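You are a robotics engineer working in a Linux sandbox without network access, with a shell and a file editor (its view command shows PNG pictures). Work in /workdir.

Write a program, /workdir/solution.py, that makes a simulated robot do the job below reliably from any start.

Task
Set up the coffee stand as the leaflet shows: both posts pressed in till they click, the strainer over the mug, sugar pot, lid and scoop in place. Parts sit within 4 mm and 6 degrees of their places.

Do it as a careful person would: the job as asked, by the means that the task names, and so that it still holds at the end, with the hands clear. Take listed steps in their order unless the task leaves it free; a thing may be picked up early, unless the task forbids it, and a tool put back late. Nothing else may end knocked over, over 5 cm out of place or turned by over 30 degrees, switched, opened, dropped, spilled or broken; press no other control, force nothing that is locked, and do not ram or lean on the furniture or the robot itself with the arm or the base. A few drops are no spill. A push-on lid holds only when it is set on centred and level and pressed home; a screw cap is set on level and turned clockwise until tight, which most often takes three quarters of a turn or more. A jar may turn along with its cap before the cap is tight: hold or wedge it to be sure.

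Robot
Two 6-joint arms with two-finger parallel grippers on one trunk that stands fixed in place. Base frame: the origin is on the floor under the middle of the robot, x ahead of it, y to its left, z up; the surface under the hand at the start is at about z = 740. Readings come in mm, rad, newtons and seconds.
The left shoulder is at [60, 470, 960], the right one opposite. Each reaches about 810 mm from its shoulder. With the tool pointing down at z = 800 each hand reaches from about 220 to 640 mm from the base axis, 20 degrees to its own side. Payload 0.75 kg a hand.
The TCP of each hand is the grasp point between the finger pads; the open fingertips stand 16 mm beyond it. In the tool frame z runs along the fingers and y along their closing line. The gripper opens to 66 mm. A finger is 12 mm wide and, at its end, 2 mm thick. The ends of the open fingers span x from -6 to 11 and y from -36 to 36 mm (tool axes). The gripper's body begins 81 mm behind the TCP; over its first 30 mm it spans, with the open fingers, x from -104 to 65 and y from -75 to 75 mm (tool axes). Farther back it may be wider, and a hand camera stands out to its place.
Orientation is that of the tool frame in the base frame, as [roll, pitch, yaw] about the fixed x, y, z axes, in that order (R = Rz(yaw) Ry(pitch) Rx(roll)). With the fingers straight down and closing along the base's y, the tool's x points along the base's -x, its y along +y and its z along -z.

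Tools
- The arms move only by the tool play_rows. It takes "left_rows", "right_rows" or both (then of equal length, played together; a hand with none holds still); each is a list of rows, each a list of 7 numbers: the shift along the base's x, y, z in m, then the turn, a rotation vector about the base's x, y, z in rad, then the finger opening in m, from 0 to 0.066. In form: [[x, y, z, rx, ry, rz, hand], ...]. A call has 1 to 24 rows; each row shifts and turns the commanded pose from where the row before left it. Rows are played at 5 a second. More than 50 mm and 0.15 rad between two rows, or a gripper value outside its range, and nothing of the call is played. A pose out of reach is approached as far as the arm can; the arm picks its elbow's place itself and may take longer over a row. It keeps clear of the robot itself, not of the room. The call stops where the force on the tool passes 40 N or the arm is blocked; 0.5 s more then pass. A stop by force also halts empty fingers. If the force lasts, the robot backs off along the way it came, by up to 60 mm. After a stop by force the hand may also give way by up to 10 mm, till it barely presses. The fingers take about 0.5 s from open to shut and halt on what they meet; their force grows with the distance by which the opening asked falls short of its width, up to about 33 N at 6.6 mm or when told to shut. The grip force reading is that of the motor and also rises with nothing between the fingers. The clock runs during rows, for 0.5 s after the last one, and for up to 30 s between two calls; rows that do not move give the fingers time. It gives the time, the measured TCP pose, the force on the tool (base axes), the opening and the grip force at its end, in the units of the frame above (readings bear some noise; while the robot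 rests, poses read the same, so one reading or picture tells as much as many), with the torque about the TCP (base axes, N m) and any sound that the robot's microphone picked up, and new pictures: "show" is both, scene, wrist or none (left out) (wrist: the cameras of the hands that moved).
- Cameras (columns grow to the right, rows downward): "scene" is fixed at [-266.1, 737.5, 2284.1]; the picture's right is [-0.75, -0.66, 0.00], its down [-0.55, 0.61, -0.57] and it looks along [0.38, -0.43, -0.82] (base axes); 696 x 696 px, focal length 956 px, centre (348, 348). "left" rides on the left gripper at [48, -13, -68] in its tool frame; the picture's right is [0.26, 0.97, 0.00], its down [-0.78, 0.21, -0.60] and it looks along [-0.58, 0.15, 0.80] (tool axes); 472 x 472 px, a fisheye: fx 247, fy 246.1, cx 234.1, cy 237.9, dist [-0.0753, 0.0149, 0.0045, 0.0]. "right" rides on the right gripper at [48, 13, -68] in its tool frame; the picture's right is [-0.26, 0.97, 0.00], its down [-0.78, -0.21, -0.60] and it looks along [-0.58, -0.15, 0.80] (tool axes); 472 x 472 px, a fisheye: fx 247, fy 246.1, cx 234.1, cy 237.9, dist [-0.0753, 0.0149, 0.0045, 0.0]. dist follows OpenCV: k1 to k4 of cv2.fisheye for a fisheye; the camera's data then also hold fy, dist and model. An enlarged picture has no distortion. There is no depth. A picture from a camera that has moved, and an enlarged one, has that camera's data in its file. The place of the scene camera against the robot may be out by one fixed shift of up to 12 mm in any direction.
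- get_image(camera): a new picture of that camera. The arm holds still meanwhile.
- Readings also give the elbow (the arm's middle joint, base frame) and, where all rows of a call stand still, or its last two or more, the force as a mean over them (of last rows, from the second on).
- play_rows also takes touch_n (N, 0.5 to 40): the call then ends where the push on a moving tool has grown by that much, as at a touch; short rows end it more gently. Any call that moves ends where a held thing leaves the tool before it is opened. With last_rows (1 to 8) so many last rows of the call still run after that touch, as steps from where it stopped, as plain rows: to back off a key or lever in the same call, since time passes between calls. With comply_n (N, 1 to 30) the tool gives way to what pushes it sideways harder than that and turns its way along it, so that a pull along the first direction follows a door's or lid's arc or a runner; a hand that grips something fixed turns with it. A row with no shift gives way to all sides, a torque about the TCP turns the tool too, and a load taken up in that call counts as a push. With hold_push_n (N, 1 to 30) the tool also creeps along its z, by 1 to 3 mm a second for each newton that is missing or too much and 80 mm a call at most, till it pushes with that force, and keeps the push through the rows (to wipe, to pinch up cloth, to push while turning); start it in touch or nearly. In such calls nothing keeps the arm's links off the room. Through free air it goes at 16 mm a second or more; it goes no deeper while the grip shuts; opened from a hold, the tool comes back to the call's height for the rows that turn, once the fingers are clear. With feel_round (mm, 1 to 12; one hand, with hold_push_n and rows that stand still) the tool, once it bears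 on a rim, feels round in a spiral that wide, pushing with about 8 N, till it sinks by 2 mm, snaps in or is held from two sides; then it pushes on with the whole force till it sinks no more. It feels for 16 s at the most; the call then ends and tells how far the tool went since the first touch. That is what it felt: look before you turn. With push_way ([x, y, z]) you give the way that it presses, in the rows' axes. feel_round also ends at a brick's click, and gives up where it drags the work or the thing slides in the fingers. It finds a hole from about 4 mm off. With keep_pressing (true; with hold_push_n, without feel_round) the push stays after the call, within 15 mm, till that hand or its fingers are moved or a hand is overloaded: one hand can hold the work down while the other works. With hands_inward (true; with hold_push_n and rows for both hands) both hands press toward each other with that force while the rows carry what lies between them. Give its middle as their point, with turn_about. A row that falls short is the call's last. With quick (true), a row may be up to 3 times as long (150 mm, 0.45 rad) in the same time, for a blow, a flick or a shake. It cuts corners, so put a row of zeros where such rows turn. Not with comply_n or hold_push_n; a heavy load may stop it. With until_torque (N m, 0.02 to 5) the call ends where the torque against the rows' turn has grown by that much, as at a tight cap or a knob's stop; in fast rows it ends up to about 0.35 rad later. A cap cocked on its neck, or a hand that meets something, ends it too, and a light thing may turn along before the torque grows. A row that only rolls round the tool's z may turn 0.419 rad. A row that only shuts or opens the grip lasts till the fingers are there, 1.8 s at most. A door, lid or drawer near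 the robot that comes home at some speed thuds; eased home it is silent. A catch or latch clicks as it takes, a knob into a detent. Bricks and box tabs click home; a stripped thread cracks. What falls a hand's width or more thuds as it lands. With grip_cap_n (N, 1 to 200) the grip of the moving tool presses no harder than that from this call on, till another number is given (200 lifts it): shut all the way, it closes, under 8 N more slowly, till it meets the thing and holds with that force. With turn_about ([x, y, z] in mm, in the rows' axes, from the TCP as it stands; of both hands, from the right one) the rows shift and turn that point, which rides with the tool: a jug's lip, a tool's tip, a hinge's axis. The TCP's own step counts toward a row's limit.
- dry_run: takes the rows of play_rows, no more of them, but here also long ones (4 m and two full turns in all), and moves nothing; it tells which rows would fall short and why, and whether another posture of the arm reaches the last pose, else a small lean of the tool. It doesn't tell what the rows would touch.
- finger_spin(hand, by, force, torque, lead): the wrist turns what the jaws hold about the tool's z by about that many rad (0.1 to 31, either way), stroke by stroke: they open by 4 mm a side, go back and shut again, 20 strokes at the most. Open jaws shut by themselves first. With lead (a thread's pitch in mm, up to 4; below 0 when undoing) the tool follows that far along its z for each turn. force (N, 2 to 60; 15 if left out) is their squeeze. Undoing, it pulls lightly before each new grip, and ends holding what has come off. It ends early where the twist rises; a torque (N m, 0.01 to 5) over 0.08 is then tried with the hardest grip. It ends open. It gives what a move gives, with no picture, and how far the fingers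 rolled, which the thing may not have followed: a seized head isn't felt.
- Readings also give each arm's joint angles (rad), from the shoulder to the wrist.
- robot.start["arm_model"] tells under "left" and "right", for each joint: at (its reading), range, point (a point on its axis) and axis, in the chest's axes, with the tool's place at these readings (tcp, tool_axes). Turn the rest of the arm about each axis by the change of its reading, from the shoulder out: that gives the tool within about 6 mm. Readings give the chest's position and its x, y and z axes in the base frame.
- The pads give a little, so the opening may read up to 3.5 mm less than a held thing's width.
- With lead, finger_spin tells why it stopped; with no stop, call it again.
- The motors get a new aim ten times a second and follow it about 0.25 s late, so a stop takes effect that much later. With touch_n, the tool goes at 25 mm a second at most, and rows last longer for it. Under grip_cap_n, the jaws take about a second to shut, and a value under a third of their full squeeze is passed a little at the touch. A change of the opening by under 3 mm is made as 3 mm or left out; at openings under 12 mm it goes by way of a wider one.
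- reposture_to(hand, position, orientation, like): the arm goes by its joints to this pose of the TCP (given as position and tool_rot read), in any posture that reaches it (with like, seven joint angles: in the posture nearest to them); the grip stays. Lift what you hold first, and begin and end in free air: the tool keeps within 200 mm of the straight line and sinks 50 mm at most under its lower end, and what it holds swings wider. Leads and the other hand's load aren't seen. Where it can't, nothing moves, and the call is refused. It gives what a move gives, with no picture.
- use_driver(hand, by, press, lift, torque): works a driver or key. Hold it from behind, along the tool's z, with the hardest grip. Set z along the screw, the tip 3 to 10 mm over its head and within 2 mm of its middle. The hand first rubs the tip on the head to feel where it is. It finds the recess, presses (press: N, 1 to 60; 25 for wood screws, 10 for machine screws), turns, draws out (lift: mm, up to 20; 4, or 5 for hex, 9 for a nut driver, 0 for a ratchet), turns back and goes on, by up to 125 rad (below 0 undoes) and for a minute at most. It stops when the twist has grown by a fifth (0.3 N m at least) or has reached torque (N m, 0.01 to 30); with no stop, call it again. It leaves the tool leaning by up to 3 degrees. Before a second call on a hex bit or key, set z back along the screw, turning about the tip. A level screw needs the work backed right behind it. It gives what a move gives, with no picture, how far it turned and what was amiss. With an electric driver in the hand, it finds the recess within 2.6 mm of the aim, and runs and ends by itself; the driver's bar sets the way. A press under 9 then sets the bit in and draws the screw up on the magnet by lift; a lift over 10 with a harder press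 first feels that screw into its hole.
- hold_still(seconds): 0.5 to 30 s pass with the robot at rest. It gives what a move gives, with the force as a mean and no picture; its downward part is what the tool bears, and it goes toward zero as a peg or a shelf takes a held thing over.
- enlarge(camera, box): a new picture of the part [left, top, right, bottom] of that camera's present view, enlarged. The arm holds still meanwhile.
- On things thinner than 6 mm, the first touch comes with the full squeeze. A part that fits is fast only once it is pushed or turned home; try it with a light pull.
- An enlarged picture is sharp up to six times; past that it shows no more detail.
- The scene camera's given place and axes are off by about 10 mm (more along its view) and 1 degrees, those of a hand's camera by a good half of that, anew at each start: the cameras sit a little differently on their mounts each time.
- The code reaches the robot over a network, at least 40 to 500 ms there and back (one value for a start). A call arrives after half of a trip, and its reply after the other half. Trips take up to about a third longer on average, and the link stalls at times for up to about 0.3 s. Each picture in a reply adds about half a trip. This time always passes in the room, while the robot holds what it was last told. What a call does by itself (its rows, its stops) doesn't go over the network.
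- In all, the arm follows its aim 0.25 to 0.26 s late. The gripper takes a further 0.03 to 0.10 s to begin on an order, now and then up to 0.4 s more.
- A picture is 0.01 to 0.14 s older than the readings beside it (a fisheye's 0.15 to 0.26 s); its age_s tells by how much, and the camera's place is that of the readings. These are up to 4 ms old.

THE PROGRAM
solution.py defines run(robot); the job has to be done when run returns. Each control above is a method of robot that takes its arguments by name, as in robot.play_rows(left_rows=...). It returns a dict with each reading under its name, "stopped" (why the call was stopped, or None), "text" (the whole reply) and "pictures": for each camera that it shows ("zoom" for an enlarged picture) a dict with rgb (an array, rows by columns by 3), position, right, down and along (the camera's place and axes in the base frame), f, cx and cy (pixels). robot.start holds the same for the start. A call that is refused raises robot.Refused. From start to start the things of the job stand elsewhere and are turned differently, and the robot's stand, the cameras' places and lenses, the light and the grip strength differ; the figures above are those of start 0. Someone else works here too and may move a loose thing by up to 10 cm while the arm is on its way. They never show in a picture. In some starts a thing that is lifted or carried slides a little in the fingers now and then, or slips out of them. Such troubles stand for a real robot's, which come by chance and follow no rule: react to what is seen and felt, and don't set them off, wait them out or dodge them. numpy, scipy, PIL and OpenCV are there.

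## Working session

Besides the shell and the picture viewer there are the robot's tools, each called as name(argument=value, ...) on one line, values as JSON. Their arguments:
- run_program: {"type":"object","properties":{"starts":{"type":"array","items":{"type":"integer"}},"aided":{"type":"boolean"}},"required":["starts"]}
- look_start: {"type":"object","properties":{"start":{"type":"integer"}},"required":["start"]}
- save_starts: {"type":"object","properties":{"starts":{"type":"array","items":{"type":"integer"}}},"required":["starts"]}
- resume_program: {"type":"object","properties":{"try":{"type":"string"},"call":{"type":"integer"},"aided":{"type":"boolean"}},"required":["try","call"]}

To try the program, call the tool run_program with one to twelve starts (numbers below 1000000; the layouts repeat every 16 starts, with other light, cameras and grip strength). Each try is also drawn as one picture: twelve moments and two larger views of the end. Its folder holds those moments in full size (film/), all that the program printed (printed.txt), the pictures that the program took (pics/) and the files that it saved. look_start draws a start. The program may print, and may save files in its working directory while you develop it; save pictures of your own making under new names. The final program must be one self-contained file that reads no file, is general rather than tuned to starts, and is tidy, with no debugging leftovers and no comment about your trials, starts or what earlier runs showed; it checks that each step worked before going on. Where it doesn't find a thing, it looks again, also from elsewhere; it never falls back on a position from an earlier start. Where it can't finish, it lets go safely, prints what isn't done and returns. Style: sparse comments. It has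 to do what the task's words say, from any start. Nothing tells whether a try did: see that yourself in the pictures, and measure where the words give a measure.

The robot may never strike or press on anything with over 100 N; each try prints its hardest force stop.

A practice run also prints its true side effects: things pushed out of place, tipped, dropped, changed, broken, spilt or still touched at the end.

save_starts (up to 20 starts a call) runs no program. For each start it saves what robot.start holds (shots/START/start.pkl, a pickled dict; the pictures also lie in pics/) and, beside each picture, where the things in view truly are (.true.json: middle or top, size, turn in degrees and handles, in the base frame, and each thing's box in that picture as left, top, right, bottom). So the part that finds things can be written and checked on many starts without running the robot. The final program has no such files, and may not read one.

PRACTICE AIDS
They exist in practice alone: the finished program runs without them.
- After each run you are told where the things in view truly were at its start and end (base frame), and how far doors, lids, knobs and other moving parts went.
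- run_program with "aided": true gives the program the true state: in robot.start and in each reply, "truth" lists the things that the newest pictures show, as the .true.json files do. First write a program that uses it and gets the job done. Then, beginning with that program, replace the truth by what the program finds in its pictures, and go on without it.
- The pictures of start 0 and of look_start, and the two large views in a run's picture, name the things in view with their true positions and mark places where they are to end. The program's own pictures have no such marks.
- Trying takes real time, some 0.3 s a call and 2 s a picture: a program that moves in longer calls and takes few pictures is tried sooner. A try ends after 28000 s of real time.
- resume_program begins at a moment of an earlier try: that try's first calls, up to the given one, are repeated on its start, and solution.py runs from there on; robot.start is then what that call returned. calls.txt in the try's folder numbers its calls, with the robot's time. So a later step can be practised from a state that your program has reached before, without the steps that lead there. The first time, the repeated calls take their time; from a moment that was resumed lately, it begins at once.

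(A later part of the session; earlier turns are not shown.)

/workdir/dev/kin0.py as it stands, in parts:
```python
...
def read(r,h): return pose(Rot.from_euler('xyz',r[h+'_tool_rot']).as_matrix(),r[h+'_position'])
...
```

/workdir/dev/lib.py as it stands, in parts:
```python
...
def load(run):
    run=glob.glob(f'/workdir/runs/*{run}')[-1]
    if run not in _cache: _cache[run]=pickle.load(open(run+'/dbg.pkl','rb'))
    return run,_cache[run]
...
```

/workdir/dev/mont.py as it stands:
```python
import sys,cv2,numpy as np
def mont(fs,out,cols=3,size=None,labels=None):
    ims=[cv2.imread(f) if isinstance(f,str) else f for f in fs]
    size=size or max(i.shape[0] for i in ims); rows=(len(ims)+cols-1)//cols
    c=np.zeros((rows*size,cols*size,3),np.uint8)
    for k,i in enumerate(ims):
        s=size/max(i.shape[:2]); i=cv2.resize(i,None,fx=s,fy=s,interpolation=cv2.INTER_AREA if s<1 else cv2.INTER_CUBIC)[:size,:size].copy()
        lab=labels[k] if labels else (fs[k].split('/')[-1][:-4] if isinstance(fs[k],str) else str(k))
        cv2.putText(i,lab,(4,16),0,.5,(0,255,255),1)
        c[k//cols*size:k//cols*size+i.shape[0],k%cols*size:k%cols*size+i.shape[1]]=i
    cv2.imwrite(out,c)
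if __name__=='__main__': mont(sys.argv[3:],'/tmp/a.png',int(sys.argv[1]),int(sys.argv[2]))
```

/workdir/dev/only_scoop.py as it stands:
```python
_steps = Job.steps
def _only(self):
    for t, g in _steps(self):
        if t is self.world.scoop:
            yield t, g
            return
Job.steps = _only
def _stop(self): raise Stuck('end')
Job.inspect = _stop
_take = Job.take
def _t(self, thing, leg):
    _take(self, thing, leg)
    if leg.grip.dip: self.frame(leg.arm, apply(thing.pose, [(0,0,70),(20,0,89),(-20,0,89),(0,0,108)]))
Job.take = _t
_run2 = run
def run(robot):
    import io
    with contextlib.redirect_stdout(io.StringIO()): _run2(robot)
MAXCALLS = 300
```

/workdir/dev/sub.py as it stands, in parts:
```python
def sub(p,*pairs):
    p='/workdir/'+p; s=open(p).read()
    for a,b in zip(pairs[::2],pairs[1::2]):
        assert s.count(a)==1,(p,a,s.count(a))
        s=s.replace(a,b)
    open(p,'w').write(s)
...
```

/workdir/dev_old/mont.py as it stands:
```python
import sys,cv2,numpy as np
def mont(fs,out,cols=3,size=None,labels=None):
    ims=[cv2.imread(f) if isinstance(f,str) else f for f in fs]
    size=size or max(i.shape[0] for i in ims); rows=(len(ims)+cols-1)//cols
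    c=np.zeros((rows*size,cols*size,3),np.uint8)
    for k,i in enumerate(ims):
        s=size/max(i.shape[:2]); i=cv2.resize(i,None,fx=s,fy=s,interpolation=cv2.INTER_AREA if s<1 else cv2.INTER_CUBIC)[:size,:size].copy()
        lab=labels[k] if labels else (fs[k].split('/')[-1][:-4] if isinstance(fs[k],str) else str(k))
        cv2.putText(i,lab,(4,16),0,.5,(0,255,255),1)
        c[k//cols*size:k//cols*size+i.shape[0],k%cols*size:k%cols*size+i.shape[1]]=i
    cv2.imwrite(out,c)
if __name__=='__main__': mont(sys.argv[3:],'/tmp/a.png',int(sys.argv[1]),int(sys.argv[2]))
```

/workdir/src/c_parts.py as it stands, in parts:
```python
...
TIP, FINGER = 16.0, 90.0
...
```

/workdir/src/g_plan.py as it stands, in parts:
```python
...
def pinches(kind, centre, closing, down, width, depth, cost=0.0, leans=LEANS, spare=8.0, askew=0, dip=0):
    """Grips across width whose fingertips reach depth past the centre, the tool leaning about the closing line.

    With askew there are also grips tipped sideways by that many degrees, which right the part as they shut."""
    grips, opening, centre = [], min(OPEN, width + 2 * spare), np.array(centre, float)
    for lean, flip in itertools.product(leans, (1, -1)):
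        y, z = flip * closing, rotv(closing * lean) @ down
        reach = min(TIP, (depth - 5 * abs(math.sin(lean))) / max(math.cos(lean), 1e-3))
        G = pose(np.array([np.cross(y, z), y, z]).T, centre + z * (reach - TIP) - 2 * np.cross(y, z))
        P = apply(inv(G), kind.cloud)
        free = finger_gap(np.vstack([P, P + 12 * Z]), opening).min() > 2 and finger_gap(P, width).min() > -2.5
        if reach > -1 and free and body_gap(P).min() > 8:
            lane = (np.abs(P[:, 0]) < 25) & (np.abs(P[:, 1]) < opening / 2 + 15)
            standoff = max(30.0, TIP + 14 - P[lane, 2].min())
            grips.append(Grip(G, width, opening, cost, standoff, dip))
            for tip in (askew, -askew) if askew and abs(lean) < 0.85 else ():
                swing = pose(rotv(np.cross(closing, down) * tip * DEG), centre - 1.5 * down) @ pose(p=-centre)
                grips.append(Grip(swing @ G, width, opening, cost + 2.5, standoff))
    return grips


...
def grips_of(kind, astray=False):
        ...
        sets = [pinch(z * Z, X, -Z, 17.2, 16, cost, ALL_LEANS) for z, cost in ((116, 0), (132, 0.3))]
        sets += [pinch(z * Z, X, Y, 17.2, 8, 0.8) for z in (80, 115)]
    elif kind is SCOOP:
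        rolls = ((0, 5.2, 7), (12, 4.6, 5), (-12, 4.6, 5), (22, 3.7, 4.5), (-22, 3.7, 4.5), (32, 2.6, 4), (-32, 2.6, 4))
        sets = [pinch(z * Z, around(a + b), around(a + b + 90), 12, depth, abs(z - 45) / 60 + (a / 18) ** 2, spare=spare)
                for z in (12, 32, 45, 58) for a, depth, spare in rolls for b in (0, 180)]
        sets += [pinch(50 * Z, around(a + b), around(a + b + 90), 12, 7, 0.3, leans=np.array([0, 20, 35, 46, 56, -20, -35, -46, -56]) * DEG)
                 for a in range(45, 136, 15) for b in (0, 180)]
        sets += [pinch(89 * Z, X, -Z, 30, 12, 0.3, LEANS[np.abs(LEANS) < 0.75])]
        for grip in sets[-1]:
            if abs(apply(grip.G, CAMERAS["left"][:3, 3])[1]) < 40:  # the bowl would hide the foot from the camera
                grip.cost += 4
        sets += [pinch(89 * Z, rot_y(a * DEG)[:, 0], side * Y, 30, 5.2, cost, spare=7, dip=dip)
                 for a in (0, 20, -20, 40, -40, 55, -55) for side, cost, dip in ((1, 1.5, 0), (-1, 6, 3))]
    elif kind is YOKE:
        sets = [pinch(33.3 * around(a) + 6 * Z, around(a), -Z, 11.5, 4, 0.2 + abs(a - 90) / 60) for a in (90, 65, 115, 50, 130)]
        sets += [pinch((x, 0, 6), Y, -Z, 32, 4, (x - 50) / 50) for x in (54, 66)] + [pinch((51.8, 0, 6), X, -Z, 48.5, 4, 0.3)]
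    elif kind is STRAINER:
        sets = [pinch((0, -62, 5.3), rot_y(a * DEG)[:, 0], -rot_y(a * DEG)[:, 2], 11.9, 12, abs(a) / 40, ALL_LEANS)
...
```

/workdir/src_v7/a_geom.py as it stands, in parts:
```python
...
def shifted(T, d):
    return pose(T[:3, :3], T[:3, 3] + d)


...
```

run_program(starts=[92,93,94,108,109,110,125,126], aided=true)

```text
start 92: the program ran to its end; ended at 218 s after 118 calls; force stops 0; side effects: none; picture: runs/020_start92/film.png
truly, at the start (base frame, mm): stand base middle [447.0, -73.0, 752.0], turned 151.0 degrees; coffee scoop middle [688.0, 222.0, 746.0], turned -146.0 degrees; enamel mug middle [467.0, -308.0, 768.0], turned 137.0 degrees; sugar pot middle [558.0, -481.0, 763.0], turned -17.0 degrees; sugar pot lid middle [351.0, -360.0, 753.0], turned -47.0 degrees; ring yoke middle [319.0, 152.0, 746.0], turned 11.0 degrees; flannel strainer middle [591.0, -280.0, 796.0], turned 5.0 degrees; turned post middle [583.0, 276.0, 827.0], turned -97.0 degrees; turned post middle [576.0, 217.0, 827.0], turned -97.0 degrees; strainer beaker middle [589.0, -256.0, 780.0], turned -65.0 degrees; yoke rest middle [465.0, 200.0, 746.0], turned -90.0 degrees; peg block middle [576.0, 217.0, 751.0], turned -97.0 degrees; coffee stand leaflet middle [818.0, -173.0, 873.0], turned -87.0 degrees
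truly, at the end (base frame, mm): stand base middle [447.0, -73.0, 752.0], turned 151.0 degrees; coffee scoop middle [355.0, -64.0, 800.0], turned 151.0 degrees; enamel mug middle [467.0, -308.0, 768.0], turned 137.0 degrees; sugar pot middle [558.0, -481.0, 763.0], turned -17.0 degrees; sugar pot lid middle [351.0, -360.0, 753.0], turned -47.0 degrees; ring yoke middle [319.0, 152.0, 746.0], turned 11.0 degrees; flannel strainer middle [591.0, -280.0, 796.0], turned 5.0 degrees; turned post middle [569.0, 155.0, 827.0], turned -97.0 degrees; turned post middle [577.0, 216.0, 827.0], turned -97.0 degrees

start 93: the program ran to its end; ended at 284 s after 126 calls; force stops 0; side effects: none; picture: runs/020_start93/film.png
truly, at the start (base frame, mm): stand base middle [591.0, 184.0, 752.0], turned -92.0 degrees; coffee scoop middle [726.0, 435.0, 746.0], turned -172.0 degrees; enamel mug middle [405.0, -96.0, 768.0], turned -145.0 degrees; sugar pot middle [558.0, -189.0, 763.0], turned 157.0 degrees; sugar pot lid middle [571.0, -269.0, 753.0], turned -77.0 degrees; ring yoke middle [309.0, 121.0, 746.0], turned 103.0 degrees; flannel strainer middle [522.0, -63.0, 796.0], turned 3.0 degrees; turned post middle [567.0, 481.0, 827.0], turned -83.0 degrees; turned post middle [574.0, 421.0, 827.0], turned -83.0 degrees; strainer beaker middle [521.0, -39.0, 780.0], turned -67.0 degrees
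truly, at the end (base frame, mm): stand base middle [589.0, 184.0, 752.0], turned -92.0 degrees; coffee scoop middle [622.0, 98.0, 800.0], turned -92.0 degrees; enamel mug middle [405.0, -96.0, 768.0], turned -145.0 degrees; sugar pot middle [558.0, -189.0, 763.0], turned 157.0 degrees; sugar pot lid middle [571.0, -269.0, 753.0], turned -77.0 degrees; ring yoke middle [309.0, 121.0, 746.0], turned 103.0 degrees; flannel strainer middle [522.0, -63.0, 796.0], turned 3.0 degrees; turned post middle [567.0, 481.0, 827.0], turned -83.0 degrees; turned post middle [574.0, 421.0, 827.0], turned -83.0 degrees; yoke rest middle [465.0, 400.0, 746.0], turned -90.0 degrees

start 94: the program ran to its end; ended at 164 s after 87 calls; force stops 0; side effects: none; picture: runs/020_start94/film.png
truly, at the start (base frame, mm): stand base middle [449.0, 149.0, 752.0], turned -12.0 degrees; coffee scoop middle [664.0, 436.0, 746.0], turned 171.0 degrees; enamel mug middle [631.0, 136.0, 768.0], turned -16.0 degrees; sugar pot middle [327.0, -13.0, 763.0], turned 117.0 degrees; sugar pot lid middle [424.0, -164.0, 753.0], turned -61.0 degrees; ring yoke middle [306.0, 388.0, 746.0], turned -136.0 degrees; flannel strainer middle [528.0, -33.0, 796.0], turned -56.0 degrees; turned post middle [609.0, 421.0, 827.0], turned -76.0 degrees; turned post middle [623.0, 362.0, 827.0], turned -76.0 degrees; yoke rest middle [465.0, 400.0, 746.0], turned -90.0 degrees; strainer beaker middle [548.0, -20.0, 780.0], turned -126.0 degrees; peg block middle [623.0, 362.0, 751.0], turned -76.0 degrees
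truly, at the end (base frame, mm): stand base middle [449.0, 149.0, 752.0], turned -12.0 degrees; coffee scoop middle [540.0, 167.0, 800.0], turned -12.0 degrees; enamel mug middle [631.0, 136.0, 768.0], turned -16.0 degrees; sugar pot middle [327.0, -13.0, 763.0], turned 117.0 degrees; sugar pot lid middle [424.0, -164.0, 753.0], turned -61.0 degrees; ring yoke middle [306.0, 388.0, 746.0], turned -136.0 degrees; flannel strainer middle [528.0, -33.0, 796.0], turned -56.0 degrees; turned post middle [609.0, 421.0, 827.0], turned -76.0 degrees; turned post middle [623.0, 362.0, 827.0], turned -76.0 degrees; yoke rest middle [465.0, 400.0, 746.0], turned -90.0 degrees

start 108: the program ran to its end; ended at 254 s after 115 calls; force stops 0; side effects: none; picture: runs/020_start108/film.png
truly, at the start (base frame, mm): stand base middle [447.0, -73.0, 752.0], turned 151.0 degrees; coffee scoop middle [688.0, 222.0, 746.0], turned -146.0 degrees; enamel mug middle [467.0, -308.0, 768.0], turned 137.0 degrees; sugar pot middle [558.0, -481.0, 763.0], turned -17.0 degrees; sugar pot lid middle [351.0, -360.0, 753.0], turned -46.0 degrees; ring yoke middle [319.0, 152.0, 746.0], turned 11.0 degrees; flannel strainer middle [591.0, -279.0, 796.0], turned 5.0 degrees; turned post middle [583.0, 276.0, 827.0], turned -97.0 degrees; turned post middle [576.0, 217.0, 827.0], turned -97.0 degrees; strainer beaker middle [589.0, -256.0, 780.0], turned -65.0 degrees
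truly, at the end (base frame, mm): stand base middle [447.0, -73.0, 752.0], turned 151.0 degrees; coffee scoop middle [355.0, -64.0, 800.0], turned 151.0 degrees; enamel mug middle [467.0, -308.0, 768.0], turned 137.0 degrees; sugar pot middle [558.0, -481.0, 763.0], turned -17.0 degrees; sugar pot lid middle [351.0, -360.0, 753.0], turned -46.0 degrees; ring yoke middle [319.0, 152.0, 746.0], turned 11.0 degrees; flannel strainer middle [591.0, -279.0, 796.0], turned 5.0 degrees; turned post middle [568.0, 156.0, 827.0], turned -97.0 degrees; turned post middle [576.0, 217.0, 827.0], turned -97.0 degrees

start 109: the program ran to its end; ended at 170 s after 90 calls; force stops 0; side effects: none; picture: runs/020_start109/film.png
truly, at the start (base frame, mm): stand base middle [591.0, 184.0, 752.0], turned -92.0 degrees; coffee scoop middle [726.0, 435.0, 746.0], turned -172.0 degrees; enamel mug middle [405.0, -96.0, 768.0], turned -145.0 degrees; sugar pot middle [558.0, -189.0, 763.0], turned 157.0 degrees; sugar pot lid middle [571.0, -269.0, 753.0], turned -77.0 degrees; ring yoke middle [309.0, 121.0, 746.0], turned 103.0 degrees; flannel strainer middle [522.0, -63.0, 796.0], turned 3.0 degrees; turned post middle [567.0, 481.0, 827.0], turned -83.0 degrees; turned post middle [574.0, 421.0, 827.0], turned -83.0 degrees; strainer beaker middle [521.0, -39.0, 780.0], turned -67.0 degrees; yoke rest middle [465.0, 400.0, 746.0], turned -90.0 degrees; peg block middle [574.0, 421.0, 751.0], turned -83.0 degrees
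truly, at the end (base frame, mm): stand base middle [590.0, 184.0, 752.0], turned -92.0 degrees; coffee scoop middle [623.0, 98.0, 800.0], turned -92.0 degrees; enamel mug middle [405.0, -96.0, 768.0], turned -145.0 degrees; sugar pot middle [558.0, -189.0, 763.0], turned 157.0 degrees; sugar pot lid middle [571.0, -269.0, 753.0], turned -77.0 degrees; ring yoke middle [309.0, 121.0, 746.0], turned 103.0 degrees; flannel strainer middle [522.0, -63.0, 796.0], turned 3.0 degrees; turned post middle [567.0, 481.0, 827.0], turned -83.0 degrees; turned post middle [574.0, 421.0, 827.0], turned -83.0 degrees; yoke rest middle [465.0, 400.0, 746.0], turned -90.0 degrees

start 110: the program ran to its end; ended at 175 s after 92 calls; force stops 0; side effects: none; picture: runs/020_start110/film.png
truly, at the start (base frame, mm): stand base middle [449.0, 149.0, 752.0], turned -12.0 degrees; coffee scoop middle [664.0, 436.0, 746.0], turned 171.0 degrees; enamel mug middle [631.0, 136.0, 768.0], turned -16.0 degrees; sugar pot middle [327.0, -13.0, 763.0], turned 117.0 degrees; sugar pot lid middle [424.0, -164.0, 753.0], turned -61.0 degrees; ring yoke middle [306.0, 388.0, 746.0], turned -136.0 degrees; flannel strainer middle [528.0, -33.0, 796.0], turned -56.0 degrees; turned post middle [609.0, 421.0, 827.0], turned -76.0 degrees; turned post middle [623.0, 362.0, 827.0], turned -76.0 degrees; yoke rest middle [465.0, 400.0, 746.0], turned -90.0 degrees; strainer beaker middle [548.0, -20.0, 780.0], turned -126.0 degrees; peg block middle [623.0, 362.0, 751.0], turned -76.0 degrees
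truly, at the end (base frame, mm): stand base middle [449.0, 149.0, 752.0], turned -12.0 degrees; coffee scoop middle [540.0, 167.0, 800.0], turned -12.0 degrees; enamel mug middle [631.0, 136.0, 768.0], turned -16.0 degrees; sugar pot middle [327.0, -13.0, 763.0], turned 117.0 degrees; sugar pot lid middle [424.0, -164.0, 753.0], turned -61.0 degrees; ring yoke middle [306.0, 388.0, 746.0], turned -136.0 degrees; flannel strainer middle [528.0, -33.0, 796.0], turned -56.0 degrees; turned post middle [609.0, 421.0, 827.0], turned -76.0 degrees; turned post middle [623.0, 362.0, 827.0], turned -76.0 degrees; yoke rest middle [465.0, 400.0, 746.0], turned -90.0 degrees

start 125: the program ran to its end; ended at 400 s after 182 calls; force stops 0; side effects: none; picture: runs/020_start125/film.png
truly, at the start (base frame, mm): stand base middle [591.0, 184.0, 752.0], turned -92.0 degrees; coffee scoop middle [726.0, 435.0, 746.0], turned -172.0 degrees; enamel mug middle [405.0, -96.0, 768.0], turned -145.0 degrees; sugar pot middle [558.0, -189.0, 763.0], turned 157.0 degrees; sugar pot lid middle [571.0, -268.0, 753.0], turned -77.0 degrees; ring yoke middle [309.0, 121.0, 746.0], turned 103.0 degrees; flannel strainer middle [522.0, -63.0, 796.0], turned 3.0 degrees; turned post middle [567.0, 481.0, 827.0], turned -83.0 degrees; turned post middle [574.0, 421.0, 827.0], turned -83.0 degrees; strainer beaker middle [521.0, -39.0, 780.0], turned -67.0 degrees; yoke rest middle [465.0, 400.0, 746.0], turned -90.0 degrees; peg block middle [574.0, 421.0, 751.0], turned -83.0 degrees
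truly, at the end (base frame, mm): stand base middle [591.0, 184.0, 752.0], turned -92.0 degrees; coffee scoop middle [624.0, 98.0, 800.0], turned -89.0 degrees; enamel mug middle [405.0, -96.0, 768.0], turned -145.0 degrees; sugar pot middle [558.0, -189.0, 763.0], turned 157.0 degrees; sugar pot lid middle [571.0, -268.0, 753.0], turned -77.0 degrees; ring yoke middle [309.0, 121.0, 746.0], turned 103.0 degrees; flannel strainer middle [522.0, -63.0, 796.0], turned 3.0 degrees; turned post middle [567.0, 481.0, 827.0], turned -83.0 degrees; turned post middle [574.0, 421.0, 827.0], turned -83.0 degrees; yoke rest middle [465.0, 400.0, 746.0], turned -90.0 degrees

start 126: the program ran to its end; ended at 302 s after 143 calls; force stops 0; side effects: none; picture: runs/020_start126/film.png
truly, at the start (base frame, mm): stand base middle [449.0, 149.0, 752.0], turned -12.0 degrees; coffee scoop middle [664.0, 436.0, 746.0], turned 171.0 degrees; enamel mug middle [631.0, 136.0, 768.0], turned -16.0 degrees; sugar pot middle [327.0, -13.0, 763.0], turned 117.0 degrees; sugar pot lid middle [424.0, -164.0, 753.0], turned -61.0 degrees; ring yoke middle [306.0, 388.0, 746.0], turned -136.0 degrees; flannel strainer middle [528.0, -33.0, 796.0], turned -56.0 degrees; turned post middle [609.0, 421.0, 827.0], turned -76.0 degrees; turned post middle [623.0, 362.0, 827.0], turned -76.0 degrees; strainer beaker middle [548.0, -20.0, 780.0], turned -126.0 degrees
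truly, at the end (base frame, mm): stand base middle [449.0, 149.0, 752.0], turned -12.0 degrees; coffee scoop middle [540.0, 167.0, 800.0], turned -10.0 degrees; enamel mug middle [631.0, 136.0, 768.0], turned -16.0 degrees; sugar pot middle [327.0, -13.0, 763.0], turned 117.0 degrees; sugar pot lid middle [424.0, -164.0, 753.0], turned -61.0 degrees; ring yoke middle [306.0, 388.0, 746.0], turned -136.0 degrees; flannel strainer middle [528.0, -33.0, 796.0], turned -56.0 degrees; turned post middle [472.0, 145.0, 830.0], turned -129.0 degrees; turned post middle [624.0, 362.0, 827.0], turned -76.0 degrees; yoke rest middle [465.0, 400.0, 746.0], turned -90.0 degrees
```

```bash
cd /workdir && for r in runs/020_start*; do [ -f $r/log.txt ] || continue; echo == $r; awk '/ at |grip 0|SETBACK|STOP|TEXT|REMEDY/{print substr($0,1,150); if(/grip 0/){print "        ", substr(plan,1,110); k=2}} /PLAN.*cost/{plan=$0} k>0&&/see scoop\*/{print substr($0,1,150);k--}' $r/log.txt; done
```

```text
== runs/020_start108
  89.0 #36   at [0.6 1.  1.3] [-8.1  3.2  0.4]
  91.1 #37   grip 0 -> 16.6 f[-6.3  2.8  0.6] [0.0s]
           46.4 #26 PLAN post_a left cost0.2 w17.2 gc0.0 lean20>20 to block[569.4 158.2 747.9] [0.1s]
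 120.0 #54 REMEDY make_room scoop True [6.4s]
 120.0 #54 REMEDY open_route scoop True [6.4s]
 144.3 #64   at [ 1.8  0.4 -0.3] [-11.7   3.1   3.2]
 146.5 #65   grip 0 -> 10.6 f[-12.1   3.1   2.7] [0.0s]
          120.0 #54 PLAN scoop left cost6.9 w12 gc0.2 lean35>55 to base[427.4 -61.3 749.8] [2.5s]
 149.2 #67    see scoop* p67 True q0.99 c104 d[ 0.1 -0.4  0.5][ 0.1 -0.5 -0. ] err[-2.1  1.8 -0.2] true[689.0, 221.0, 771.0] yaw-145/-146 tilt90/90
 167.6 #70    see scoop* p70 False q0.87 c68 d[0. 0. 0.][0. 0. 0.] err[1.  1.2 2.5] true[427.0, -63.0, 861.0] yaw83/77 tilt1/0
 216.3 #95   at [0.9 1.1 1.2] [1.4 2.2 1.8]
 218.5 #96   grip 0 -> 26.9 f[-4.1 -4.5  1.6] [0.0s]
          188.7 #83 PLAN scoop right cost0.3 w30 gc0.3 lean9>10 to base[355.  -62.7 748.2] [0.0s]
 221.1 #98    see scoop* p98 True q0.93 c214 d[1.6 2.9 0.3][ 1.9 -0.8 -1. ] err[0.1 0.8 0.3] true[426.0, -63.0, 826.0] yaw82/82 tilt2/2
 226.8 #100    see scoop* p100 True q0.92 c92 d[0.1 0.1 0. ][ 0.1 -0.   0. ] err[-1.1  2.5  0.3] true[356.0, -65.0, 859.0] yaw151/152 tilt0/0
== runs/020_start109
  79.7 #37   at [-0.8 -0.6 -0.4] [-12.7  -0.8   5.7]
  81.6 #38   grip 0 -> 25.6 f[-9.1 -0.5  4.7] [0.0s]
           40.0 #26 PLAN scoop left cost14.9 w30 gc6.0 lean35>71 to base[601.1 277.1 749.7] [5.8s]
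  84.0 #41    see scoop* p41 False q0.90 c94 d[0. 0. 0.][0. 0. 0.] err[-0.5  2.5  0.3] true[733.0, 434.0, 770.0] yaw-172/-172 tilt90/90
  84.0 #41    see scoop* p41 True q0.90 c94 d[ 4.6 -2.3 -0.1][-0.   0.   0.2] err[3.9 0.1 0.2] true[733.0, 434.0, 770.0] yaw-172/-172 tilt90/90
 133.2 #68   at [-0.6 -0.3 -1.5] [-5.2  0.6  1.2]
 135.0 #69   grip 0 -> 25.6 f[-10.4   1.4   1.4] [0.0s]
          112.9 #57 PLAN scoop left cost3.0 w30 gc0.3 lean41>41 to base[626.7  98.  747.2] [0.1s]
 137.5 #71    see scoop* p71 True q0.92 c164 d[-0.1  0.5  0.2][0.3 0.2 0. ] err[ 3.7 -1.   1.1] true[594.0, 277.0, 829.0] yaw163/162 tilt0/1
 144.9 #74    see scoop* p74 True q0.92 c113 d[-0.1  0.1 -0. ][ 0.  0. -0.] err[5.7 1.4 1.1] true[620.0, 98.0, 858.0] yaw-92/-93 tilt0/1
== runs/020_start110
  80.0 #39   at [-2.8 -0.6 -0.3] [-1.2  0.1  3.9]
  81.9 #40   grip 0 -> 27.4 f[0.1 0.5 5.4] [0.0s]
           39.5 #26 PLAN scoop left cost11.2 w30 gc6.0 lean41>60 to base[540.1 169.7 747.7] [4.9s]
  84.5 #43    see scoop* p43 True q0.92 c118 d[-2.5 -0.3 -0.2][ 0.5 -1.2 -2.1] err[-1.6  3.3 -0.1] true[667.0, 438.0, 770.0] yaw170/168 tilt89/89
 102.8 #47    see scoop* p47 True q0.86 c45 d[0. 0. 0.][ 0.  -0.   0.1] err[-2.8  3.9 -2.1] true[541.0, 166.0, 862.0] yaw18/18 tilt0/0
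 141.9 #71   at [ 0.  -0.9  0.3] [-6.5  3.9  1.1]
 143.7 #72   grip 0 -> 27.4 f[-9.   5.9  1.1] [0.0s]
          119.9 #60 PLAN scoop left cost0.4 w30 gc0.3 lean10>10 to base[537.9 170.1 748.1] [0.0s]
 146.2 #74    see scoop* p74 True q0.94 c246 d[ 0.9 -1.2  0.1][-0.3 -0.2  0.2] err[ 0.4  3.7 -1.2] true[540.0, 165.0, 829.0] yaw17/18 tilt0/1
 149.6 #76    see scoop* p76 True q0.94 c83 d[ 0.  -0.1 -0.2][ 0.1  0.  -0. ] err[-1.6  2.8 -0.6] true[539.0, 167.0, 855.0] yaw-12/-12 tilt1/0
== runs/020_start125
  84.2 #37   at [-0.7  1.4 -0.2] [-10.8  -0.6   5.4]
  86.2 #38   grip 0 -> 25.7 f[-9.5 -0.7  4.4] [0.0s]
           45.4 #26 PLAN scoop left cost14.6 w30 gc6.0 lean35>71 to base[600.6 278.  749.7] [2.9s]
  88.7 #40 STOP play_rows stopped in row 4 (left hand): the held thing left the tool; the commanded pose is now the measured one
  88.7 #40 SETBACK the scoop is not where it was
 159.0 #65   at [ 0.1  0.9 -2.5] [-11.5   2.    4.4]
 161.3 #66   grip 0 -> 10.3 f[-10.    1.7   3.7] [0.0s]
          106.4 #48 PLAN scoop left cost14.1 w12 gc2.0 lean35>35 to None[420.  296.9 746. ] [7.9s]
 163.7 #68    see scoop* p68 True q0.98 c131 d[ 0.7 -0.  -0.7][-1.4 -1.9  0.2] err[ 2.  -2.1  0.1] true[775.0, 392.0, 773.0] yaw128/126 tilt89/89
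 182.3 #73    see scoop* p73 True q0.98 c130 d[-0.  -0.1 -0. ][0.1 0.6 0.1] err[ 3.6  1.3 -0.1] true[406.0, 262.0, 788.0] yaw1/-4 tilt98/98
 250.4 #102   at [ 0.2  2.  -1.2] [ 3.5 -8.4  7.6]
 252.5 #103   grip 0 -> 10.6 f[ 1.5 -4.2  7.2] [0.0s]
          207.3 #83 PLAN scoop left cost6.6 w12 gc0.4 lean37>55 to base[593.5 160.8 749.8] [3.1s]
 254.9 #105    see scoop* p105 True q0.99 c114 d[0.1 2.2 0.1][ 0.2 -0.9 -0.1] err[ 3.6 -0.4 -1. ] true[421.0, 253.0, 773.0] yaw5/6 tilt90/90
 264.0 #108    see scoop* p108 True q0.93 c63 d[ 0.  -0.1  0. ][-0.  -0.  -0.1] err[ 3.7 -0.1  1.7] true[591.0, 157.0, 853.0] yaw-17/-17 tilt3/3
 349.1 #154   at [-0.9  0.3 -0.3] [-8.2  6.9  1.6]
 351.1 #155   grip 0 -> 10.6 f[-7.3  5.7  1.7] [0.0s]
          314.1 #138 PLAN scoop left cost1.2 w12 gc0.3 lean34>34 to base[626.5  96.9 747.8] [0.0s]
 353.7 #157    see scoop* p157 True q0.66 c138 d[-0.4 -0.1 -0.1][-0.6  1.2  1.6] err[ 4.  -0.9  0.3] true[593.0, 160.0, 831.0] yaw-11/-15 tilt0/1
 359.5 #159    see scoop* p159 True q0.83 c79 d[-0.1  0.  -0.1][-0.  -0.   0.1] err[ 3.8 -1.7  0.7] true[626.0, 103.0, 862.0] yaw-86/-90 tilt2/1
== runs/020_start126
  86.0 #36   at [-2.7 -1.5 -2.9] [-3.1  0.5  4.7]
  88.0 #37   grip 0 -> 0.0 f[-1.3  1.1  4.5] [0.0s]
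           48.5 #26 PLAN scoop left cost7.8 w12 gc2.0 lean29>29 to None[395.  243.1 746. ] [3.3s]
  92.1 #39 SETBACK the fingers shut to 0 mm on the scoop
  97.3 #43 SETBACK the scoop lies elsewhere
 130.6 #55   at [ 0.6  0.5 -0.2] [-9.1  1.1  0.7]
 132.6 #56   grip 0 -> 16.3 f[-10.3   1.    0.3] [0.0s]
           97.3 #43 PLAN post_b left cost0.5 w17.2 gc0.0 lean10>10 to base[470.4 146.7 749.8] [0.1s]
 164.6 #74 REMEDY make_room scoop True [6.9s]
 164.6 #74 REMEDY open_route scoop True [6.9s]
 188.9 #85   at [-2.1 -1.2 -1.8] [-7.3  1.3  7.8]
 191.0 #86   grip 0 -> 10.3 f[-1.4  0.4  5. ] [0.0s]
          164.6 #74 PLAN scoop left cost7.1 w12 gc1.7 lean24>24 to None[343.1 295.  746. ] [2.2s]
 193.6 #88    see scoop* p88 True q1.00 c99 d[ 0.9 -1.4 -1. ][-0.1 -0.   0.6] err[-2.8  2.6  0.1] true[688.0, 421.0, 771.0] yaw169/168 tilt90/90
 202.2 #91    see scoop* p91 True q0.99 c99 d[ 0.  -0.1 -0.3][-1. -0. -0.] err[-0.6  1.2  0.8] true[396.0, 294.0, 799.0] yaw90/89 tilt89/90
 236.8 #108   at [-1.   0.4 -1.2] [ 3.  -0.6  5.4]
 238.8 #109   grip 0 -> 10.6 f[ 4.7 -1.6  6.3] [0.0s]
          213.1 #96 PLAN scoop left cost1.8 w12 gc0.4 lean37>55 to base[538.8 168.3 747.7] [0.2s]
 241.5 #111    see scoop* p111 True q0.99 c117 d[-0.4  0.  -0. ][0.1 0.  0.1] err[-1.2  1.2 -0.6] true[397.0, 292.0, 772.0] yaw91/91 tilt90/90
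 250.5 #114    see scoop* p114 True q0.98 c67 d[ 0.   0.1 -0. ][ 0.  -0.  -0.1] err[-2.1  1.4  0.7] true[541.0, 167.0, 860.0] yaw-12/-12 tilt0/0
== runs/020_start92
   0.0 #0 SETBACK the left arm cannot reach that far
  75.2 #34   at [-0.1 -0.3  0.1] [-7.9  3.   0.6]
  77.0 #35   grip 0 -> 16.8 f[-6.5  2.4  0.7] [0.0s]
           38.7 #25 PLAN post_a left cost0.2 w17.2 gc0.0 lean20>20 to block[569.4 159.4 748. ] [0.1s]
 102.7 #53 REMEDY make_room scoop True [5.8s]
 102.7 #53 REMEDY open_route scoop True [5.8s]
 123.8 #64   at [ 0.9 -0.8  0.2] [-12.3   3.5   3.5]
 125.7 #65   grip 0 -> 10.6 f[-6.7  1.8  2.8] [0.0s]
          102.7 #53 PLAN scoop left cost7.0 w12 gc0.2 lean35>55 to base[427.9 -59.8 749.8] [1.4s]
 128.1 #67    see scoop* p67 True q0.98 c108 d[ 0.5 -0.3  0.9][-0.2 -0.3  0.2] err[-1.3  3.5 -0.2] true[687.0, 220.0, 767.0] yaw-146/-146 tilt90/90
 141.8 #70    see scoop* p70 True q0.94 c71 d[-0.  0.  0.][0.  0.  0.1] err[0.1 2.2 2.1] true[427.0, -65.0, 859.0] yaw76/76 tilt0/1
 185.6 #97   at [-1.2  0.3 -0.7] [-6.5 -7.6  0.8]
 187.4 #98   grip 0 -> 27.8 f[-5.7 -7.2  0.9] [0.0s]
          158.4 #83 PLAN scoop right cost0.4 w30 gc0.3 lean10>10 to base[356.  -61.2 747.9] [0.0s]
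 189.8 #100    see scoop* p100 True q0.84 c229 d[-0.4 -0.4  0.6][-0.1  0.4 -0.1] err[0.2 3.  0.1] true[427.0, -63.0, 825.0] yaw76/76 tilt1/1
 195.0 #102    see scoop* p102 True q0.93 c89 d[ 0.1  0.1 -0.1][-0. -0. -0.] err[-0.2  4.  -0.5] true[355.0, -65.0, 860.0] yaw151/151 tilt0/0
== runs/020_start93
  90.6 #38   at [-0.5 -0.3 -0.6] [-7.   0.   4.5]
  92.7 #39   grip 0 -> 24.8 f[-9.2 -0.5  4.9] [0.0s]
           48.0 #26 PLAN scoop left cost14.8 w30 gc6.0 lean35>71 to base[600.8 277.  750. ] [4.0s]
  97.2 #41 SETBACK the fingers shut to 25 mm on the scoop
 104.0 #44 SETBACK the scoop lies elsewhere
 125.2 #53   at [-0.9 -0.4 -0.1] [-7.9 -0.6  4.4]
 127.5 #54   grip 0 -> 27.3 f[-7.6 -0.8  3.8] [0.0s]
          104.0 #44 PLAN scoop left cost17.0 w30 gc6.0 lean41>60 to base[599.8 277.8 749.9] [4.5s]
 130.5 #57    see scoop* p57 True q0.91 c88 d[-1.1 -1.3  0.5][ 1.5 -3.5 -1.3] err[4.1 1.7 0.2] true[743.0, 433.0, 772.0] yaw-162/-166 tilt89/90
 148.7 #60    see scoop* p60 True q0.93 c40 d[-0.   0.1 -0.1][0.  0.1 0. ] err[ 4.4  0.2 -1.7] true[596.0, 278.0, 864.0] yaw163/162 tilt0/0
 195.6 #86   at [0.2 0.7 3. ] [14.1 -1.1 -2.4]
 197.6 #87   grip 0 -> 24.8 f[ 4.9 -0.5 -0.5] [0.0s]
          169.3 #73 PLAN scoop left cost3.0 w30 gc0.3 lean41>41 to base[627.7  98.6 747.6] [0.1s]
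 202.0 #89 SETBACK the fingers shut to 25 mm on the scoop
 231.5 #102   at [-0.7  0.   1.5] [-10.4   0.9   0.5]
 233.6 #103   grip 0 -> 28.2 f[-3.5  0.9  1.8] [0.0s]
          202.0 #89 PLAN scoop left cost3.8 w30 gc1.5 lean39>39 to base[627.1  98.1 747.8] [1.8s]
 236.4 #105    see scoop* p105 True q0.80 c133 d[ 1.   0.2 -0.1][ 0.1 -0.6 -0. ] err[ 4.3  1.2 -0.1] true[593.0, 276.0, 826.0] yaw162/162 tilt1/0
 250.8 #109    see scoop* p109 True q0.90 c50 d[-0.2  0.  -0.1][ 0.1  0.1 -0. ] err[ 3.4  0.2 -0.2] true[623.0, 98.0, 860.0] yaw-92/-93 tilt1/0
== runs/020_start94
  73.1 #35   at [-2.9  0.3 -0.5] [-6.1 -1.4  3.3]
  74.9 #36   grip 0 -> 27.2 f[-2.7 -0.9  3.2] [0.0s]
           39.1 #26 PLAN scoop left cost11.3 w30 gc6.0 lean41>60 to base[539.4 168.9 747.8] [5.6s]
  77.4 #39    see scoop* p39 True q0.94 c93 d[-0.9 -1.1 -0.1][-0.1 -3.2 -1.1] err[-1.9  2.6  0.6] true[668.0, 437.0, 770.0] yaw170/167 tilt89/90
  96.7 #43    see scoop* p43 True q0.88 c38 d[ 0.1 -0.1 -0. ][-0. -0.  0.] err[-2.6  3.  -1.1] true[541.0, 165.0, 862.0] yaw18/18 tilt0/0
 134.5 #67   at [ 0.1 -0.7 -0.1] [-7.4  4.7  0.5]
 136.3 #68   grip 0 -> 27.5 f[-7.4  4.8  0.9] [0.0s]
          114.9 #57 PLAN scoop left cost0.5 w30 gc0.3 lean10>10 to base[538.7 169.4 748. ] [0.0s]
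 138.7 #70    see scoop* p70 True q0.97 c230 d[ 0.9 -0.8  0.2][-0.4 -0.5  0. ] err[-0.1  2.2 -0.2] true[540.0, 166.0, 829.0] yaw18/18 tilt0/0
 142.1 #72    see scoop* p72 True q0.95 c84 d[ 0.  -0.1 -0.1][ 0. -0. -0.] err[-0.9  2.6 -1. ] true[540.0, 167.0, 859.0] yaw-12/-12 tilt0/0
```

```bash
cd /workdir && export OMP_NUM_THREADS=1 OPENBLAS_NUM_THREADS=1 && python3 - <<'E'
exec(open('dev/lib.py').read())
def pic(run,call):
    run,S=load(run)
    assert S['replies'][call-1][0]=='enlarge',S['replies'][call-1][0]
    return cv2.imread(sorted(glob.glob(f'{run}/pics/*_zoom.png'),key=lambda f:int(f.split('/')[-1].split('_')[0]))[sum(x[0]=='enlarge' for x in S['replies'][:call])-1])
it=[('020_start109',39),('020_start125',39),('020_start110',41),('020_start93',55),('020_start109',71),('019_start77',371)]
mont([pic(*i) for i in it],'/tmp/a.png',3,520,[str(i) for i in it])
E
```

```text
(no output)
```

View /tmp/a.png

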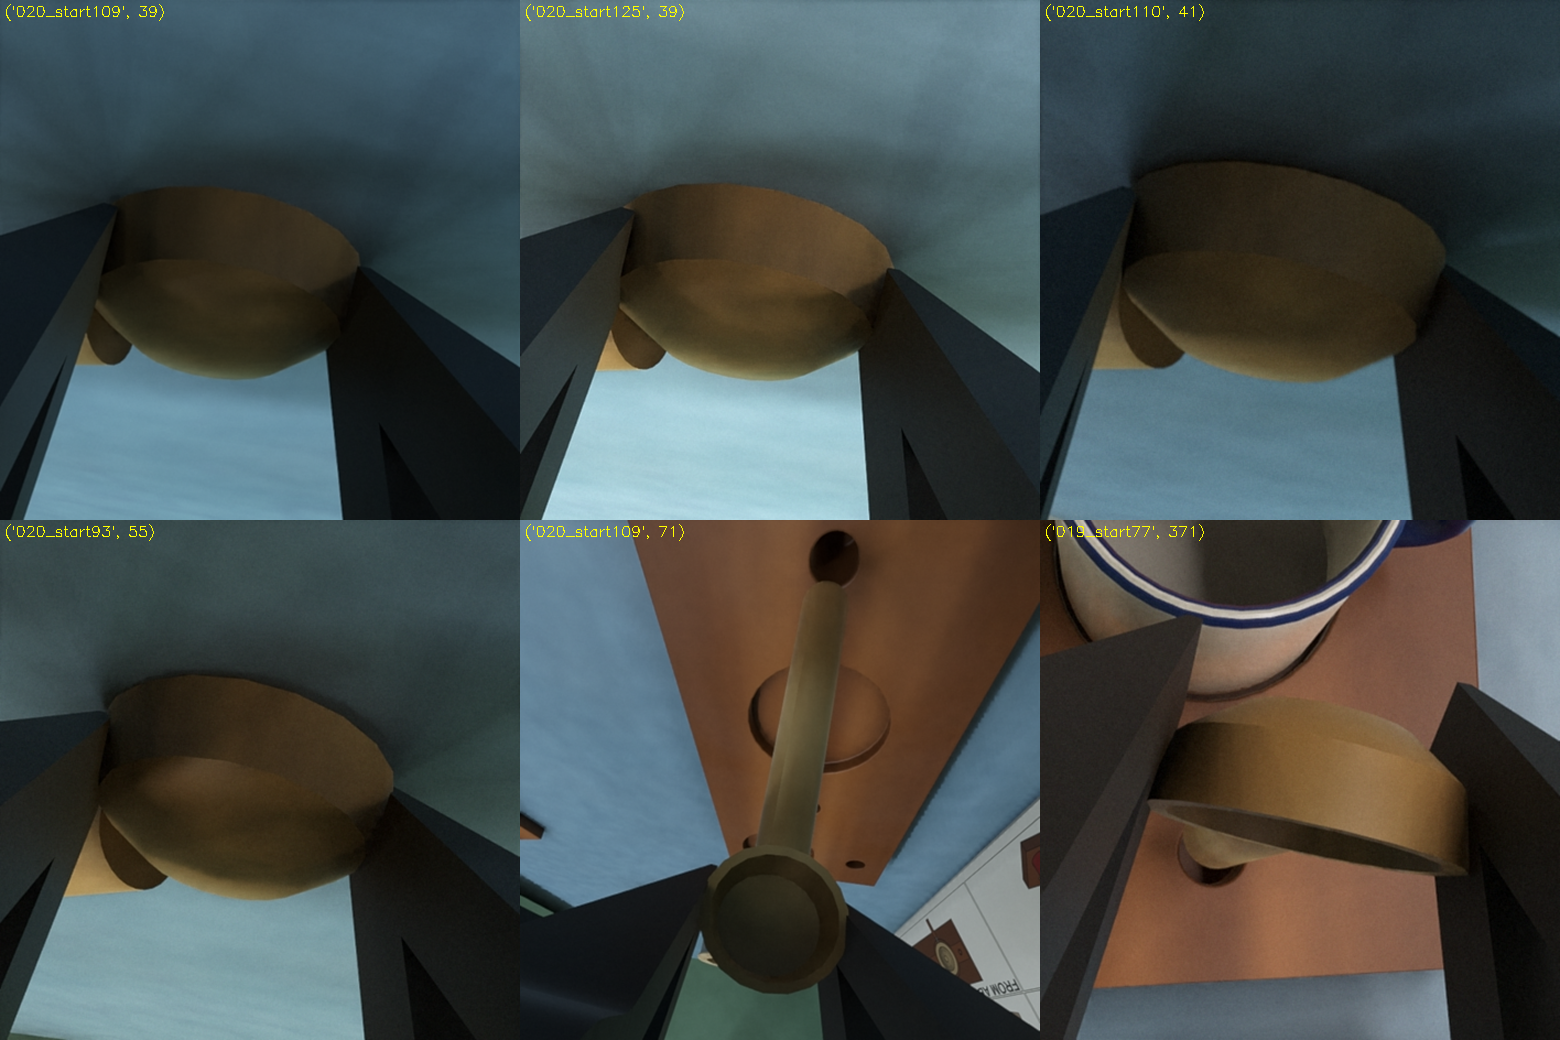

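```bash
cd /workdir && export OMP_NUM_THREADS=1 OPENBLAS_NUM_THREADS=1 && python3 - <<'E'
exec(open('dev/sub.py').read())
sub('src/g_plan.py','''centre + z * (reach - TIP) - 2 * np.cross(y, z))
''','''centre + z * (reach - TIP) - 2 * np.cross(y, z))
        G = shifted(G, 1.5 * dip * (z - down * math.cos(lean)))
''','pinch(89 * Z, X, -Z, 30, 12, 0.3,','pinch((0, -4, 89), X, -Z, 30, 12, 0.3,',
'''    With askew there are also grips tipped sideways by that many degrees, which right the part as they shut."""''',
'''    With askew there are also grips tipped sideways by that many degrees, which right the part as they shut.
    With dip it is the fingertips' lowest corner that comes beside the centre."""''',
'''[:3, 3])[1]) < 40:''','''[:3, 3])[1] + 4) < 40:''')
E
sh dev/mk.sh dev/only_scoop.py
```

```text
(no output)
```

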